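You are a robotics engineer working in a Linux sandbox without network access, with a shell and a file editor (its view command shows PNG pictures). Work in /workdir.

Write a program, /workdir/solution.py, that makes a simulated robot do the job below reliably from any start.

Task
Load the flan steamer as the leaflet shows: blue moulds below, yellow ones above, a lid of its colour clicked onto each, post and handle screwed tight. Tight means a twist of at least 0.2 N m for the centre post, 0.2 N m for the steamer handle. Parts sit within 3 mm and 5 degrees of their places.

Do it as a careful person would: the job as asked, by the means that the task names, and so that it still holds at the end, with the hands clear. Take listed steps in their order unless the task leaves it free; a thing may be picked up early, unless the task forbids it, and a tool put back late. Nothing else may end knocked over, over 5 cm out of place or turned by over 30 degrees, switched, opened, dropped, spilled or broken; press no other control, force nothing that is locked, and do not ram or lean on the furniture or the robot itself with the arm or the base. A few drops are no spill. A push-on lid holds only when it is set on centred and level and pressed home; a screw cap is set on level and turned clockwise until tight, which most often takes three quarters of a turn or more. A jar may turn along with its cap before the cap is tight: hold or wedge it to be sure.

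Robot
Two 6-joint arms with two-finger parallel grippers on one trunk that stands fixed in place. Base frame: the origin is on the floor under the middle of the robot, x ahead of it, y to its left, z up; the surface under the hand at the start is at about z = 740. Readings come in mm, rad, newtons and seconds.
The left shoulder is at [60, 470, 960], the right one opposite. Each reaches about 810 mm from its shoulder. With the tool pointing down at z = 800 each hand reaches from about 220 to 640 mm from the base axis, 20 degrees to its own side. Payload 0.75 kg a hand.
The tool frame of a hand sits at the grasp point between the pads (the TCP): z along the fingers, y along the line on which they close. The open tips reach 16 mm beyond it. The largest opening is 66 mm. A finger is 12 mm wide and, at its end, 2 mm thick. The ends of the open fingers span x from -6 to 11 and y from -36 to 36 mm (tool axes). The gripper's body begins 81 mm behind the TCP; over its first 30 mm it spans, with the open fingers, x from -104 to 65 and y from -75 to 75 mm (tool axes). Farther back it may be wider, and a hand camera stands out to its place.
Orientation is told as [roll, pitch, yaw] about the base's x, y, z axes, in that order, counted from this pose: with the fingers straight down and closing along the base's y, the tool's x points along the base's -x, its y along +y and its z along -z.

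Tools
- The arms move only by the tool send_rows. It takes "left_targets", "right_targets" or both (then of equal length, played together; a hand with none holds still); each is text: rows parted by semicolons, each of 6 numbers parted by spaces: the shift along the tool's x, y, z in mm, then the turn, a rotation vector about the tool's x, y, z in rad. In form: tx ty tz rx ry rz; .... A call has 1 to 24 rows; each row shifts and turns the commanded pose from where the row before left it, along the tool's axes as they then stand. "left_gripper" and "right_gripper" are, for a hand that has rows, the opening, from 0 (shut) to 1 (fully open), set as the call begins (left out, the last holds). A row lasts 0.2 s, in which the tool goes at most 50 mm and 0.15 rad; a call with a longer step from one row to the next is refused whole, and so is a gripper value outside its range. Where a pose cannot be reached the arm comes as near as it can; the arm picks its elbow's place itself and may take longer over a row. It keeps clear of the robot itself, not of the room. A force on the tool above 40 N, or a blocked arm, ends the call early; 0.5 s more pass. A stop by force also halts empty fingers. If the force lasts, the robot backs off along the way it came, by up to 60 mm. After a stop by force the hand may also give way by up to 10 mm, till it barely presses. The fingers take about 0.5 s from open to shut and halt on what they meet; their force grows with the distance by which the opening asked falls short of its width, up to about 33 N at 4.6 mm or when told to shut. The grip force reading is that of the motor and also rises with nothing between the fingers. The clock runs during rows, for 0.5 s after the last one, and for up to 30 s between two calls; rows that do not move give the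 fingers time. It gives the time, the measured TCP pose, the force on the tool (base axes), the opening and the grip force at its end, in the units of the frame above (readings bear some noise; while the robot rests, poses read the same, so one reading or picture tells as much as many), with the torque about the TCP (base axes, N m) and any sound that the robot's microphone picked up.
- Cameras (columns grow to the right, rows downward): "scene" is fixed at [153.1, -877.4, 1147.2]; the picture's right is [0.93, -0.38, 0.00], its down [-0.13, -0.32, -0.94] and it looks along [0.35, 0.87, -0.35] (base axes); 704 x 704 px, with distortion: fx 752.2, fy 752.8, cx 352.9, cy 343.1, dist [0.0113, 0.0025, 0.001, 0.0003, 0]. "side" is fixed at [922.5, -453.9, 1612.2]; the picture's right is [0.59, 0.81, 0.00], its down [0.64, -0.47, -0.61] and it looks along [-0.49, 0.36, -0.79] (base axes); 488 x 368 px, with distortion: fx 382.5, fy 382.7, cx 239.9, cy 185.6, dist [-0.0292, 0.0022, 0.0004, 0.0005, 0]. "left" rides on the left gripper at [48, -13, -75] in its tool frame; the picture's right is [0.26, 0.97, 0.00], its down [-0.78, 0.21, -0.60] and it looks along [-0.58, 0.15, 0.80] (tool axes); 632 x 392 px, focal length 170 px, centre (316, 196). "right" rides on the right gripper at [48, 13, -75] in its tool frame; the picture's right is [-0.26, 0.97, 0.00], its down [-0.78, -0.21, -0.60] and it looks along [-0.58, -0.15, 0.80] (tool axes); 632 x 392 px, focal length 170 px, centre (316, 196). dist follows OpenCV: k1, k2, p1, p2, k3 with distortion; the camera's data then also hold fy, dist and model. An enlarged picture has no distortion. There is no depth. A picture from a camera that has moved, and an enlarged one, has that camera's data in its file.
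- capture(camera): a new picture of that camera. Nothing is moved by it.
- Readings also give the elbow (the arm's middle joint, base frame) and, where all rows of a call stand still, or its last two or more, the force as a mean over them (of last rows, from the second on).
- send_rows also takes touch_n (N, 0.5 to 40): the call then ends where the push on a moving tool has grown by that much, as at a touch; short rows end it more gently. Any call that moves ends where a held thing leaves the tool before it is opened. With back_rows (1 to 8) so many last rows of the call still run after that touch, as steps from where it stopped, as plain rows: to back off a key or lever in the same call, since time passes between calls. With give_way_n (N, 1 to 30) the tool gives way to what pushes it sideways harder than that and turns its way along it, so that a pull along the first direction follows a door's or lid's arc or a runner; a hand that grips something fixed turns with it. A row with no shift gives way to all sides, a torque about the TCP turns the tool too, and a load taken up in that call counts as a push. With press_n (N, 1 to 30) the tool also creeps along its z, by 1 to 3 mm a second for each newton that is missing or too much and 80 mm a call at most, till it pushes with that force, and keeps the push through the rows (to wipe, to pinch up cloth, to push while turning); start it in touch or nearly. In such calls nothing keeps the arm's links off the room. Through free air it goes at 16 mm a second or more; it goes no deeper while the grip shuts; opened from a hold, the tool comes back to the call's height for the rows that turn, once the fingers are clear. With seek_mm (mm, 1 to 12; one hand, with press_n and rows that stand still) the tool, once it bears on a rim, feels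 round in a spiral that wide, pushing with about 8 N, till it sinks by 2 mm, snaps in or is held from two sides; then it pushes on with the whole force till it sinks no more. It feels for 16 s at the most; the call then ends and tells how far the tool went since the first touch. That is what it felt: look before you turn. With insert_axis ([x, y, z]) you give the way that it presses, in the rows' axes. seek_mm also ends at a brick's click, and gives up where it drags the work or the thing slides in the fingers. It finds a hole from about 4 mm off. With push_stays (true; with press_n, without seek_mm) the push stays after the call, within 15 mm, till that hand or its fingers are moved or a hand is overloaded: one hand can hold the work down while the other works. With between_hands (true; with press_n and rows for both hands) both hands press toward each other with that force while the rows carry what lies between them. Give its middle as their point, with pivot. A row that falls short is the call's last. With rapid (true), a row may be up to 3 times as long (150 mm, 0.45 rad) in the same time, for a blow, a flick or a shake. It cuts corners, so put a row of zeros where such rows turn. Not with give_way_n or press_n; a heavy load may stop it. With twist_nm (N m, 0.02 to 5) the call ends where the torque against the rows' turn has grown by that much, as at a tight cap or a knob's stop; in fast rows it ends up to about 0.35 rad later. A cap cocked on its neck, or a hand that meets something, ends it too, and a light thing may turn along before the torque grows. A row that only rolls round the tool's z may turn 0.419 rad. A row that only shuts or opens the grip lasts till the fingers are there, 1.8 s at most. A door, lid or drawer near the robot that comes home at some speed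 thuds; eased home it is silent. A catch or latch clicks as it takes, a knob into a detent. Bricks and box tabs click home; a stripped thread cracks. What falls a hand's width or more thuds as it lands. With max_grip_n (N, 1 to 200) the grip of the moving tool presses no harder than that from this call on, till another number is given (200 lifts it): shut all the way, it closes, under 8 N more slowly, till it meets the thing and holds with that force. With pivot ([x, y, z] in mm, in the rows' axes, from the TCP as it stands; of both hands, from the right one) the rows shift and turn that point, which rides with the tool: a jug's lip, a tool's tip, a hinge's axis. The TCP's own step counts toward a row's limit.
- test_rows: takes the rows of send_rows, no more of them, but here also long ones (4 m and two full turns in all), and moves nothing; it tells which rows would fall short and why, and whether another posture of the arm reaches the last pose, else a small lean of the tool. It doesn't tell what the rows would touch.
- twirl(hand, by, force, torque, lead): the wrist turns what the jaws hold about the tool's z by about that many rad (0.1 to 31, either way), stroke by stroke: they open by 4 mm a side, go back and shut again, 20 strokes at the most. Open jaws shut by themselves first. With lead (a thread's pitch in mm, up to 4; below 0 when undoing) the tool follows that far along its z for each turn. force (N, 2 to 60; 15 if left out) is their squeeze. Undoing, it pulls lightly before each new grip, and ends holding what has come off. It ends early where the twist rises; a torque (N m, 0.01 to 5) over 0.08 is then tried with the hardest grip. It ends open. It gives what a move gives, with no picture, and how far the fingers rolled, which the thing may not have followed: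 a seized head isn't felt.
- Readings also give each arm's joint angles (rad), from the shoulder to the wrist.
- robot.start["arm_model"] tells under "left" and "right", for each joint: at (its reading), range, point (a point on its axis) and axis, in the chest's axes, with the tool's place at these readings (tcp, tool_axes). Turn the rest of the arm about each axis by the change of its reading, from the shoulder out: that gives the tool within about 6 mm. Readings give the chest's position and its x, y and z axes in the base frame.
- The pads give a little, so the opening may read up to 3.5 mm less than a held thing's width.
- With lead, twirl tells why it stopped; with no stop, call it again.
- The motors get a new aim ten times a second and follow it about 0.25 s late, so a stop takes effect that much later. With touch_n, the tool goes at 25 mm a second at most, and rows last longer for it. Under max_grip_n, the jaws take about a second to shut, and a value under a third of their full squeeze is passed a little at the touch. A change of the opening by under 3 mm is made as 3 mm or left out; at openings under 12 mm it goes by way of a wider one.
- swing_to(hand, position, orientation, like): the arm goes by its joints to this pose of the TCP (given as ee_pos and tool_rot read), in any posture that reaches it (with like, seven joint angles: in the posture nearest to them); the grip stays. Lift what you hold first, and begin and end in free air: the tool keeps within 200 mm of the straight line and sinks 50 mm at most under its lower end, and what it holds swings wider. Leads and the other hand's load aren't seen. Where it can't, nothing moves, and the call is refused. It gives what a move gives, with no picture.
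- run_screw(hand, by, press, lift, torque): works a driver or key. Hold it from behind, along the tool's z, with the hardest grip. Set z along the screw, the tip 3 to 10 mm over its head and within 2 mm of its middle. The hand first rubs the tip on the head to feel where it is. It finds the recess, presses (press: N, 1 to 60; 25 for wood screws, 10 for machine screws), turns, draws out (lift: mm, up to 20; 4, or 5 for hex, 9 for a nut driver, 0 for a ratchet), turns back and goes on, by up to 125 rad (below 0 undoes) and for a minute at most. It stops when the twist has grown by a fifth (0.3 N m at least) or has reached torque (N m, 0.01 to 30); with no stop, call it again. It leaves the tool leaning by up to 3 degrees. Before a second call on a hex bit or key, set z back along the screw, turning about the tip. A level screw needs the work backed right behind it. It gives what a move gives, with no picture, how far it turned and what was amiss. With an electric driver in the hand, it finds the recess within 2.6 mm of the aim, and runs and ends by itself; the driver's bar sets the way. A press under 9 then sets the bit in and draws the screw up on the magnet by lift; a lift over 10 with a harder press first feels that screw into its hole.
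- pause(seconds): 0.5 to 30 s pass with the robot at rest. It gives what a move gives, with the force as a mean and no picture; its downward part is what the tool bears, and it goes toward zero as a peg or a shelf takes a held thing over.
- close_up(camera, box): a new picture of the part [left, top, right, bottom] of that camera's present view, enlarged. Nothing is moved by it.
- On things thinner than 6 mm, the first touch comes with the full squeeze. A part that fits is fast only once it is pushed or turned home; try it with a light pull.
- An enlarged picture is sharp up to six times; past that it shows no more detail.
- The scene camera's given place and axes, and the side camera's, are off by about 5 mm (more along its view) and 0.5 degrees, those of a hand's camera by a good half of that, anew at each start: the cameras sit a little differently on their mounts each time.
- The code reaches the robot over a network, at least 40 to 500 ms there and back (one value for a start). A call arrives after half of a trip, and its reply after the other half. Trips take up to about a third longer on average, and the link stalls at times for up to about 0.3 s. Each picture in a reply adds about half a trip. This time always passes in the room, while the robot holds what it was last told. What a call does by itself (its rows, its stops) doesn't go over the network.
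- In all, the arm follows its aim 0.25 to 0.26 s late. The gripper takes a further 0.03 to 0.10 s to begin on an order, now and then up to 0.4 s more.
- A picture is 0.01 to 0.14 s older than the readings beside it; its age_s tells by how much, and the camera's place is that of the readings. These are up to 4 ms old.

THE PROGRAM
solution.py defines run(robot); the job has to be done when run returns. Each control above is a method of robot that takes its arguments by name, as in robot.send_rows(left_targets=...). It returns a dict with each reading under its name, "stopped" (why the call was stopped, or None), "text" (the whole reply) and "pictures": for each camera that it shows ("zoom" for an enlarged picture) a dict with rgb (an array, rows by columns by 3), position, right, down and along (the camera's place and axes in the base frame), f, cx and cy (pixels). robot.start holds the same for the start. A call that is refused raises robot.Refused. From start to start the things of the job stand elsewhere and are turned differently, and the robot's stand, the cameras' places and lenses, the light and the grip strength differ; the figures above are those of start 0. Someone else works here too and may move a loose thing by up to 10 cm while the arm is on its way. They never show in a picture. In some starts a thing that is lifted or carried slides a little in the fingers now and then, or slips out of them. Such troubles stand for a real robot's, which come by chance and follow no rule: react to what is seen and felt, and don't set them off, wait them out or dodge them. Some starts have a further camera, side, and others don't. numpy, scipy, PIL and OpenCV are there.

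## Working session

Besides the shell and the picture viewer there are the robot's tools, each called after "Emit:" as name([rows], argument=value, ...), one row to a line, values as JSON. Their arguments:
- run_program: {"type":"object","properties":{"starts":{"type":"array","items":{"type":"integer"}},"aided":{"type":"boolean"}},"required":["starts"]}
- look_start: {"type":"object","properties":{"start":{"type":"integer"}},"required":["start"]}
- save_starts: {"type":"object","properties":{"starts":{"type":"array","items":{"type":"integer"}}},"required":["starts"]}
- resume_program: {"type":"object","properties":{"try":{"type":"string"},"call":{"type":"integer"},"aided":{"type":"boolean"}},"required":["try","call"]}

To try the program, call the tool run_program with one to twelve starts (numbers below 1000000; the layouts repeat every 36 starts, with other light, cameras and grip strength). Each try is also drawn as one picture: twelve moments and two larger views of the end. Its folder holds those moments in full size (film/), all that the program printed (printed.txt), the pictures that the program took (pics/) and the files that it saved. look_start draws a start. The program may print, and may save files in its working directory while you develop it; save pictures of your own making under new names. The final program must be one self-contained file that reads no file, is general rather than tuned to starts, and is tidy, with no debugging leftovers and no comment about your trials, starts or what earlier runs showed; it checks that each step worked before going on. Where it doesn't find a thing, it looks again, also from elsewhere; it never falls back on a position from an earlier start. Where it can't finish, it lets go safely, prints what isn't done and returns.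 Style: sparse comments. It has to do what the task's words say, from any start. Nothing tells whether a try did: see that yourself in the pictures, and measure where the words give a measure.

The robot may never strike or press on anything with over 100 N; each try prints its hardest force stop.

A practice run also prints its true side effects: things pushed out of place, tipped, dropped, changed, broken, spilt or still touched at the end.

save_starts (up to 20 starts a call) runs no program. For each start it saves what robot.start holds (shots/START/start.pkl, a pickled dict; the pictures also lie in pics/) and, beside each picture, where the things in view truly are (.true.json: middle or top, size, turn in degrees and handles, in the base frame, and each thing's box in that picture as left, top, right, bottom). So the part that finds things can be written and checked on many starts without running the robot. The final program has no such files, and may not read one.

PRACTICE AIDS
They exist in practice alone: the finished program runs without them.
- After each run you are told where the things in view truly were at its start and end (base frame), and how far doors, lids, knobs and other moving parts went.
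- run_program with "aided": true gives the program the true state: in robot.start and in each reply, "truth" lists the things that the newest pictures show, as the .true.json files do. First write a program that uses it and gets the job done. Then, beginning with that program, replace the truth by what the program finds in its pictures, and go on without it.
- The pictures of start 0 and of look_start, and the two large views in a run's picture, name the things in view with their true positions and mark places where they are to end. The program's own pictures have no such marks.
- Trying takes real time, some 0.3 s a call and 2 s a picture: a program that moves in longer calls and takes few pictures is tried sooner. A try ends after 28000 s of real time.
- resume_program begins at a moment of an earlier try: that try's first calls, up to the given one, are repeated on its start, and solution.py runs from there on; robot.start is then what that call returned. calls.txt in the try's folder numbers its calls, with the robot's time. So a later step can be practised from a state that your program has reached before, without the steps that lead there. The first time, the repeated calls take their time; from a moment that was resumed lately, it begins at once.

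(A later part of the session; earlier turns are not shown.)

Emit:
run_program(starts=[153,169,145,147,149,150,155,158])

```text
start 153: the program ran to its end; ended at 894 s after 640 calls; force stops 0; side effects: none; picture: runs/037_start153/film.png
truly, at the start (base frame, mm): steamer pan middle [490.0, 30.0, 764.0], turned -90.0 degrees; flan rack middle [556.0, 279.0, 750.0], turned 112.0 degrees; flan mould middle [347.0, 83.0, 762.0], turned -100.0 degrees; flan mould middle [704.0, -326.0, 762.0], turned -157.0 degrees; flan mould middle [357.0, 395.0, 762.0], turned -179.0 degrees; flan rack middle [544.0, -230.0, 750.0], turned -88.0 degrees; flan mould middle [335.0, -54.0, 762.0], turned -92.0 degrees; flan mould middle [355.0, 200.0, 762.0], turned -73.0 degrees; flan mould middle [387.0, -228.0, 762.0], turned -100.0 degrees; flan lid middle [394.0, -414.0, 752.0], turned -144.0 degrees; flan lid middle [515.0, 494.0, 752.0], turned 106.0 degrees; flan lid middle [685.0, -459.0, 752.0], turned 28.0 degrees; centre post middle [666.0, 100.0, 803.0], turned -95.0 degrees; flan lid middle [413.0, 519.0, 752.0], turned 134.0 degrees; flan lid middle [541.0, -450.0, 752.0], turned 25.0 degrees; flan lid middle [614.0, 463.0, 752.0], turned 161.0 degrees
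truly, at the end (base frame, mm): steamer pan middle [489.0, 31.0, 764.0], turned -90.0 degrees; flan rack middle [490.0, 31.0, 856.0], turned 28.0 degrees; flan mould middle [461.0, 74.0, 783.0], turned -83.0 degrees; flan mould middle [464.0, -14.0, 783.0], turned -119.0 degrees; flan mould middle [541.0, 32.0, 783.0], turned -165.0 degrees; flan rack middle [489.0, 29.0, 768.0], turned -88.0 degrees; flan mould middle [466.0, 75.0, 871.0], turned -90.0 degrees; flan mould middle [541.0, 30.0, 871.0], turned -98.0 degrees; flan mould middle [461.0, -14.0, 871.0], turned -87.0 degrees; flan lid middle [461.0, 74.0, 813.0], turned -79.0 degrees; flan lid middle [541.0, 32.0, 813.0], turned 69.0 degrees; flan lid middle [464.0, -14.0, 813.0], turned 79.0 degrees; centre post middle [489.0, 31.0, 827.0], turned -127.0 degrees; flan lid middle [541.0, 30.0, 901.0], turned 132.0 degrees; flan lid middle [461.0, -14.0, 900.0], turned 80.0 degrees; flan lid middle [466.0, 75.0, 901.0], turned 106.0 degrees
The steamer is loaded.

start 169: the program ran to its end; ended at 931 s after 662 calls; force stops 0; side effects: none; picture: runs/037_start169/film.png
truly, at the start (base frame, mm): steamer pan middle [440.0, 30.0, 764.0], turned -90.0 degrees; flan rack middle [514.0, 305.0, 750.0], turned -91.0 degrees; flan mould middle [287.0, 143.0, 762.0], turned -90.0 degrees; flan mould middle [464.0, -363.0, 762.0], turned 81.0 degrees; flan mould middle [347.0, 379.0, 762.0], turned -29.0 degrees; flan rack middle [475.0, -216.0, 750.0], turned 90.0 degrees; flan mould middle [317.0, -147.0, 762.0], turned 100.0 degrees; flan mould middle [290.0, 240.0, 762.0], turned -100.0 degrees; flan mould middle [548.0, -356.0, 762.0], turned 9.0 degrees; flan lid middle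 [372.0, -389.0, 752.0], turned 154.0 degrees; flan lid middle [676.0, 305.0, 752.0], turned -6.0 degrees; flan lid middle [674.0, -268.0, 752.0], turned -178.0 degrees; centre post middle [588.0, 143.0, 803.0], turned -67.0 degrees; flan lid middle [404.0, 504.0, 752.0], turned 143.0 degrees; flan lid middle [588.0, -442.0, 752.0], turned -87.0 degrees; flan lid middle [554.0, 488.0, 752.0], turned -32.0 degrees
truly, at the end (base frame, mm): steamer pan middle [439.0, 32.0, 764.0], turned -90.0 degrees; flan rack middle [438.0, 31.0, 856.0], turned -91.0 degrees; flan mould middle [414.0, 75.0, 783.0], turned -91.0 degrees; flan mould middle [415.0, -16.0, 783.0], turned 117.0 degrees; flan mould middle [490.0, 34.0, 783.0], turned -58.0 degrees; flan rack middle [438.0, 32.0, 768.0], turned 152.0 degrees; flan mould middle [411.0, 78.0, 871.0], turned 128.0 degrees; flan mould middle [489.0, 32.0, 871.0], turned -132.0 degrees; flan mould middle [410.0, -12.0, 871.0], turned 44.0 degrees; flan lid middle [414.0, 75.0, 813.0], turned -138.0 degrees; flan lid middle [490.0, 34.0, 813.0], turned -41.0 degrees; flan lid middle [415.0, -16.0, 813.0], turned -146.0 degrees; centre post middle [439.0, 32.0, 827.0], turned -106.0 degrees; flan lid middle [489.0, 32.0, 901.0], turned 123.0 degrees; flan lid middle [410.0, -12.0, 900.0], turned -38.0 degrees; flan lid middle [411.0, 78.0, 900.0], turned -80.0 degrees
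While setting a yellow mould in its place: the yellow mould is not where it was.
The steamer is loaded.

start 145: the program ran to its end; ended at 1017 s after 669 calls; force stops 0; side effects: none; picture: runs/037_start145/film.png
truly, at the start (base frame, mm): steamer pan middle [440.0, 180.0, 764.0], turned -90.0 degrees; flan rack middle [522.0, 440.0, 750.0], turned -97.0 degrees; flan mould middle [296.0, 280.0, 762.0], turned -69.0 degrees; flan mould middle [356.0, -102.0, 762.0], turned -91.0 degrees; flan mould middle [320.0, 514.0, 762.0], turned -166.0 degrees; flan rack middle [503.0, -54.0, 750.0], turned -1.0 degrees; flan mould middle [328.0, -7.0, 762.0], turned 21.0 degrees; flan mould middle [345.0, 390.0, 762.0], turned -114.0 degrees; flan mould middle [706.0, -203.0, 762.0], turned -104.0 degrees; flan lid middle [330.0, -225.0, 752.0], turned -30.0 degrees; flan lid middle [329.0, 611.0, 752.0], turned 173.0 degrees; flan lid middle [592.0, -264.0, 752.0], turned 166.0 degrees; centre post middle [606.0, 244.0, 803.0], turned -60.0 degrees; flan lid middle [535.0, 689.0, 752.0], turned -164.0 degrees; flan lid middle [438.0, -209.0, 752.0], turned -23.0 degrees; flan lid middle [711.0, 480.0, 752.0], turned 67.0 degrees
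truly, at the end (base frame, mm): steamer pan middle [439.0, 180.0, 764.0], turned -90.0 degrees; flan rack middle [439.0, 180.0, 856.0], turned -92.0 degrees; flan mould middle [490.0, 182.0, 783.0], turned -64.0 degrees; flan mould middle [413.0, 224.0, 783.0], turned -73.0 degrees; flan mould middle [413.0, 134.0, 783.0], turned 142.0 degrees; flan rack middle [440.0, 180.0, 768.0], turned 31.0 degrees; flan mould middle [413.0, 137.0, 871.0], turned 43.0 degrees; flan mould middle [489.0, 178.0, 871.0], turned -133.0 degrees; flan mould middle [413.0, 226.0, 871.0], turned -65.0 degrees; flan lid middle [490.0, 182.0, 813.0], turned 19.0 degrees; flan lid middle [413.0, 224.0, 813.0], turned 103.0 degrees; flan lid middle [413.0, 134.0, 813.0], turned -130.0 degrees; centre post middle [439.0, 180.0, 827.0], turned -103.0 degrees; flan lid middle [489.0, 178.0, 900.0], turned 143.0 degrees; flan lid middle [413.0, 137.0, 900.0], turned -1.0 degrees; flan lid middle [413.0, 226.0, 900.0], turned 42.0 degrees
The steamer is loaded.

start 147: the program ran to its end; ended at 893 s after 642 calls; force stops 0; side effects: none; picture: runs/037_start147/film.png
truly, at the start (base frame, mm): steamer pan middle [440.0, 130.0, 764.0], turned -90.0 degrees; flan rack middle [506.0, 356.0, 750.0], turned 83.0 degrees; flan mould middle [294.0, 252.0, 762.0], turned -81.0 degrees; flan mould middle [405.0, -124.0, 762.0], turned -10.0 degrees; flan mould middle [308.0, 450.0, 762.0], turned -81.0 degrees; flan rack middle [568.0, -124.0, 750.0], turned 3.0 degrees; flan mould middle [302.0, -40.0, 762.0], turned -91.0 degrees; flan mould middle [357.0, 350.0, 762.0], turned -68.0 degrees; flan mould middle [377.0, -259.0, 762.0], turned 71.0 degrees; flan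 lid middle [641.0, -369.0, 752.0], turned 163.0 degrees; flan lid middle [497.0, 539.0, 752.0], turned 121.0 degrees; flan lid middle [599.0, -267.0, 752.0], turned -89.0 degrees; centre post middle [634.0, 149.0, 803.0], turned -90.0 degrees; flan lid middle [371.0, 546.0, 752.0], turned -64.0 degrees; flan lid middle [490.0, -271.0, 752.0], turned -56.0 degrees; flan lid middle [600.0, 580.0, 752.0], turned 80.0 degrees
truly, at the end (base frame, mm): steamer pan middle [440.0, 130.0, 764.0], turned -90.0 degrees; flan rack middle [440.0, 131.0, 856.0], turned 31.0 degrees; flan mould middle [411.0, 173.0, 783.0], turned -80.0 degrees; flan mould middle [416.0, 83.0, 783.0], turned 7.0 degrees; flan mould middle [491.0, 131.0, 783.0], turned -115.0 degrees; flan rack middle [441.0, 130.0, 768.0], turned 32.0 degrees; flan mould middle [414.0, 176.0, 871.0], turned -71.0 degrees; flan mould middle [490.0, 130.0, 871.0], turned -88.0 degrees; flan mould middle [413.0, 84.0, 871.0], turned 132.0 degrees; flan lid middle [416.0, 83.0, 813.0], turned -156.0 degrees; flan lid middle [411.0, 173.0, 813.0], turned 69.0 degrees; flan lid middle [491.0, 131.0, 813.0], turned -48.0 degrees; centre post middle [440.0, 130.0, 827.0], turned -129.0 degrees; flan lid middle [414.0, 176.0, 900.0], turned -124.0 degrees; flan lid middle [413.0, 84.0, 900.0], turned -49.0 degrees; flan lid middle [490.0, 130.0, 900.0], turned 27.0 degrees
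While setting a rack in its place: the rack slipped out of the fingers.
The steamer is loaded.

start 149: the program ran to its end; ended at 837 s after 652 calls; force stops 0; side effects: none; picture: runs/037_start149/film.png
truly, at the start (base frame, mm): steamer pan middle [440.0, 80.0, 764.0], turned -90.0 degrees; flan rack middle [566.0, 322.0, 750.0], turned -71.0 degrees; flan mould middle [302.0, 186.0, 762.0], turned -75.0 degrees; flan mould middle [394.0, -145.0, 762.0], turned 177.0 degrees; flan mould middle [687.0, 504.0, 762.0], turned -59.0 degrees; flan rack middle [553.0, -180.0, 750.0], turned -62.0 degrees; flan mould middle [295.0, -63.0, 762.0], turned -79.0 degrees; flan mould middle [358.0, 294.0, 762.0], turned -77.0 degrees; flan mould middle [299.0, -205.0, 762.0], turned -76.0 degrees; flan lid middle [357.0, -398.0, 752.0], turned -82.0 degrees; flan lid middle [499.0, 594.0, 752.0], turned -3.0 degrees; flan lid middle [714.0, -371.0, 752.0], turned -141.0 degrees; centre post middle [597.0, 97.0, 803.0], turned -93.0 degrees; flan lid middle [384.0, 483.0, 752.0], turned -119.0 degrees; flan lid middle [496.0, -389.0, 752.0], turned -56.0 degrees; flan lid middle [327.0, 612.0, 752.0], turned -171.0 degrees
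truly, at the end (base frame, mm): steamer pan middle [438.0, 81.0, 764.0], turned -90.0 degrees; flan rack middle [438.0, 80.0, 856.0], turned -89.0 degrees; flan mould middle [490.0, 82.0, 783.0], turned -64.0 degrees; flan mould middle [414.0, 34.0, 783.0], turned -168.0 degrees; flan mould middle [412.0, 124.0, 783.0], turned -117.0 degrees; flan rack middle [439.0, 80.0, 768.0], turned -88.0 degrees; flan mould middle [413.0, 125.0, 871.0], turned -66.0 degrees; flan mould middle [488.0, 82.0, 871.0], turned -93.0 degrees; flan mould middle [411.0, 36.0, 871.0], turned -70.0 degrees; flan lid middle [490.0, 82.0, 813.0], turned -8.0 degrees; flan lid middle [412.0, 124.0, 813.0], turned -75.0 degrees; flan lid middle [414.0, 34.0, 813.0], turned -89.0 degrees; centre post middle [438.0, 81.0, 827.0], turned -131.0 degrees; flan lid middle [413.0, 125.0, 900.0], turned -172.0 degrees; flan lid middle [411.0, 36.0, 901.0], turned -14.0 degrees; flan lid middle [488.0, 82.0, 901.0], turned 111.0 degrees
While setting a blue mould in its place: the blue mould slipped out of the fingers.
The steamer is loaded.

start 150: the program ran to its end; ended at 822 s after 617 calls; force stops 0; side effects: none; picture: runs/037_start150/film.png
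truly, at the start (base frame, mm): steamer pan middle [440.0, 80.0, 764.0], turned -90.0 degrees; flan rack middle [495.0, 319.0, 750.0], turned -65.0 degrees; flan mould middle [297.0, 142.0, 762.0], turned -99.0 degrees; flan mould middle [423.0, -96.0, 762.0], turned 3.0 degrees; flan mould middle [572.0, 497.0, 762.0], turned 72.0 degrees; flan rack middle [578.0, -163.0, 750.0], turned 165.0 degrees; flan mould middle [328.0, -125.0, 762.0], turned -87.0 degrees; flan mould middle [321.0, 353.0, 762.0], turned -66.0 degrees; flan mould middle [405.0, -277.0, 762.0], turned -169.0 degrees; flan lid middle [304.0, -333.0, 752.0], turned 25.0 degrees; flan lid middle [445.0, 548.0, 752.0], turned 109.0 degrees; flan lid middle [688.0, -328.0, 752.0], turned 159.0 degrees; centre post middle [583.0, 97.0, 803.0], turned -92.0 degrees; flan lid middle [348.0, 541.0, 752.0], turned -177.0 degrees; flan lid middle [507.0, -388.0, 752.0], turned -133.0 degrees; flan lid middle [667.0, 473.0, 752.0], turned -111.0 degrees
truly, at the end (base frame, mm): steamer pan middle [436.0, 82.0, 764.0], turned -91.0 degrees; flan rack middle [437.0, 81.0, 856.0], turned -90.0 degrees; flan mould middle [488.0, 83.0, 783.0], turned -86.0 degrees; flan mould middle [411.0, 37.0, 783.0], turned 11.0 degrees; flan mould middle [412.0, 126.0, 783.0], turned 14.0 degrees; flan rack middle [436.0, 82.0, 768.0], turned 149.0 degrees; flan mould middle [488.0, 83.0, 871.0], turned -63.0 degrees; flan mould middle [412.0, 126.0, 871.0], turned -94.0 degrees; flan mould middle [412.0, 35.0, 871.0], turned -140.0 degrees; flan lid middle [412.0, 126.0, 813.0], turned 59.0 degrees; flan lid middle [488.0, 83.0, 813.0], turned 61.0 degrees; flan lid middle [411.0, 37.0, 813.0], turned -167.0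 degrees; centre post middle [436.0, 82.0, 827.0], turned -130.0 degrees; flan lid middle [412.0, 126.0, 900.0], turned 114.0 degrees; flan lid middle [412.0, 35.0, 900.0], turned -85.0 degrees; flan lid middle [488.0, 83.0, 901.0], turned -153.0 degrees
The steamer is loaded.

start 155: the program ran to its end; ended at 828 s after 641 calls; force stops 0; side effects: none; picture: runs/037_start155/film.png
truly, at the start (base frame, mm): steamer pan middle [440.0, 80.0, 764.0], turned -90.0 degrees; flan rack middle [552.0, 390.0, 750.0], turned -3.0 degrees; flan mould middle [429.0, 242.0, 762.0], turned -72.0 degrees; flan mould middle [338.0, -190.0, 762.0], turned -6.0 degrees; flan mould middle [594.0, 164.0, 762.0], turned 18.0 degrees; flan rack middle [513.0, -186.0, 750.0], turned -3.0 degrees; flan mould middle [334.0, -86.0, 762.0], turned -59.0 degrees; flan mould middle [322.0, 279.0, 762.0], turned -98.0 degrees; flan mould middle [317.0, -419.0, 762.0], turned 70.0 degrees; flan lid middle [463.0, -390.0, 752.0], turned -127.0 degrees; flan lid middle [428.0, 580.0, 752.0], turned -40.0 degrees; flan lid middle [590.0, -346.0, 752.0], turned -17.0 degrees; centre post middle [602.0, 78.0, 803.0], turned -92.0 degrees; flan lid middle [371.0, 464.0, 752.0], turned -170.0 degrees; flan lid middle [338.0, -313.0, 752.0], turned -78.0 degrees; flan lid middle [644.0, 539.0, 752.0], turned 145.0 degrees
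truly, at the end (base frame, mm): steamer pan middle [438.0, 81.0, 764.0], turned -90.0 degrees; flan rack middle [438.0, 79.0, 856.0], turned -91.0 degrees; flan mould middle [488.0, 82.0, 783.0], turned -78.0 degrees; flan mould middle [413.0, 35.0, 783.0], turned 2.0 degrees; flan mould middle [412.0, 124.0, 783.0], turned -3.0 degrees; flan rack middle [438.0, 81.0, 768.0], turned 32.0 degrees; flan mould middle [413.0, 126.0, 871.0], turned -43.0 degrees; flan mould middle [488.0, 80.0, 871.0], turned -104.0 degrees; flan mould middle [410.0, 36.0, 871.0], turned 154.0 degrees; flan lid middle [412.0, 124.0, 813.0], turned -73.0 degrees; flan lid middle [488.0, 82.0, 813.0], turned -105.0 degrees; flan lid middle [413.0, 35.0, 813.0], turned 32.0 degrees; centre post middle [438.0, 81.0, 827.0], turned -126.0 degrees; flan lid middle [413.0, 126.0, 900.0], turned 141.0 degrees; flan lid middle [410.0, 36.0, 900.0], turned -17.0 degrees; flan lid middle [488.0, 80.0, 901.0], turned 98.0 degrees
While setting a blue lid in its place: the blue lid is not where it was.
The steamer is loaded.

start 158: the program ran to its end; ended at 887 s after 684 calls; force stops 0; side effects: none; picture: runs/037_start158/film.png
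truly, at the start (base frame, mm): steamer pan middle [440.0, 80.0, 764.0], turned -90.0 degrees; flan rack middle [521.0, 318.0, 750.0], turned -176.0 degrees; flan mould middle [289.0, 237.0, 762.0], turned -93.0 degrees; flan mould middle [343.0, -200.0, 762.0], turned 78.0 degrees; flan mould middle [294.0, 436.0, 762.0], turned -83.0 degrees; flan rack middle [505.0, -160.0, 750.0], turned -11.0 degrees; flan mould middle [308.0, -66.0, 762.0], turned -90.0 degrees; flan mould middle [329.0, 343.0, 762.0], turned -88.0 degrees; flan mould middle [462.0, -423.0, 762.0], turned 12.0 degrees; flan lid middle [351.0, -331.0, 752.0], turned 156.0 degrees; flan lid middle [493.0, 580.0, 752.0], turned -92.0 degrees; flan lid middle [567.0, -399.0, 752.0], turned 167.0 degrees; centre post middle [606.0, 166.0, 803.0], turned -88.0 degrees; flan lid middle [357.0, 526.0, 752.0], turned 7.0 degrees; flan lid middle [473.0, -325.0, 752.0], turned -99.0 degrees; flan lid middle [455.0, 468.0, 752.0], turned 157.0 degrees
truly, at the end (base frame, mm): steamer pan middle [438.0, 81.0, 764.0], turned -90.0 degrees; flan rack middle [436.0, 81.0, 856.0], turned 148.0 degrees; flan mould middle [412.0, 126.0, 783.0], turned -98.0 degrees; flan mould middle [410.0, 36.0, 783.0], turned 95.0 degrees; flan mould middle [488.0, 80.0, 783.0], turned -118.0 degrees; flan rack middle [438.0, 81.0, 768.0], turned 29.0 degrees; flan mould middle [414.0, 125.0, 871.0], turned -79.0 degrees; flan mould middle [488.0, 79.0, 871.0], turned -108.0 degrees; flan mould middle [409.0, 36.0, 871.0], turned 62.0 degrees; flan lid middle [488.0, 80.0, 813.0], turned -170.0 degrees; flan lid middle [412.0, 126.0, 813.0], turned -149.0 degrees; flan lid middle [410.0, 36.0, 813.0], turned -139.0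 degrees; centre post middle [438.0, 81.0, 827.0], turned -132.0 degrees; flan lid middle [488.0, 79.0, 900.0], turned -43.0 degrees; flan lid middle [409.0, 36.0, 901.0], turned -55.0 degrees; flan lid middle [414.0, 125.0, 900.0], turned 93.0 degrees
While setting a blue lid in its place: the blue lid doesn't go into its place.
While setting a yellow lid in its place: the yellow lid is not where it was.
The steamer is loaded.
```

```bash
cd /workdir; wc -l solution.py; awk 'length>120 {print FILENAME": "FNR": "length}' solution.py; ls runs | tail -12
```

```text
1757 solution.py
solution.py: 90: 121
solution.py: 972: 122
solution.py: 1132: 128
solution.py: 1147: 121
solution.py: 1177: 123
solution.py: 1249: 125
solution.py: 1308: 121
solution.py: 1572: 121
033_start76
034_start81
035_start81
036_start81
037_start145
037_start147
037_start149
037_start150
037_start153
037_start155
037_start158
037_start169
```

```bash
cd /workdir; ls runs/037_start147; ls dev
```

```text
calls.txt
film
film.png
pics
printed.txt
solution.py
an3.py
an3b.pkl
an3b.py
an4.py
b1.py
b2.py
base0.py
build.py
bundle.py
d_.py
dbg.py
dropper.py
dry.py
dry2.py
e.py
e1.py
e2.py
e3.py
e4.py
e5.py
ed.py
f1.py
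f2.py
full.py
g1.py
g2.py
g3.py
g4.py
g5.py
g6.py
geo1.py
geo2.py
geo3.py
geo4.py
geo5.py
geo5b.py
h1.py
h2.py
h3.py
hb.py
hd.py
hooks.py
k1.py
kin.py
layouts.py
lg.sh
lying.pkl
m.png
m1.png
m2.png
mont.py
ms.py
mt.py
o1.txt
o2.txt
o3.txt
old_p3.py
p1_v2.py
p1_vision.py
p2_arm.py
p3_task.py
p3_v1.py
p3_v2.py
p4_job.py
p4_v2.py
play.py
plot.py
rackposes.pkl
rc.py
rf.py
rim.py
rr.py
s1.py
t1.py
t2.py
t3.py
t4.py
t5.py
t6.py
why.py
x1.py
x10.py
x11.py
x2.py
x3.py
x4.py
x5.py
x6.py
x7.py
x8.py
x9.py
xlib.py
z1.py
```

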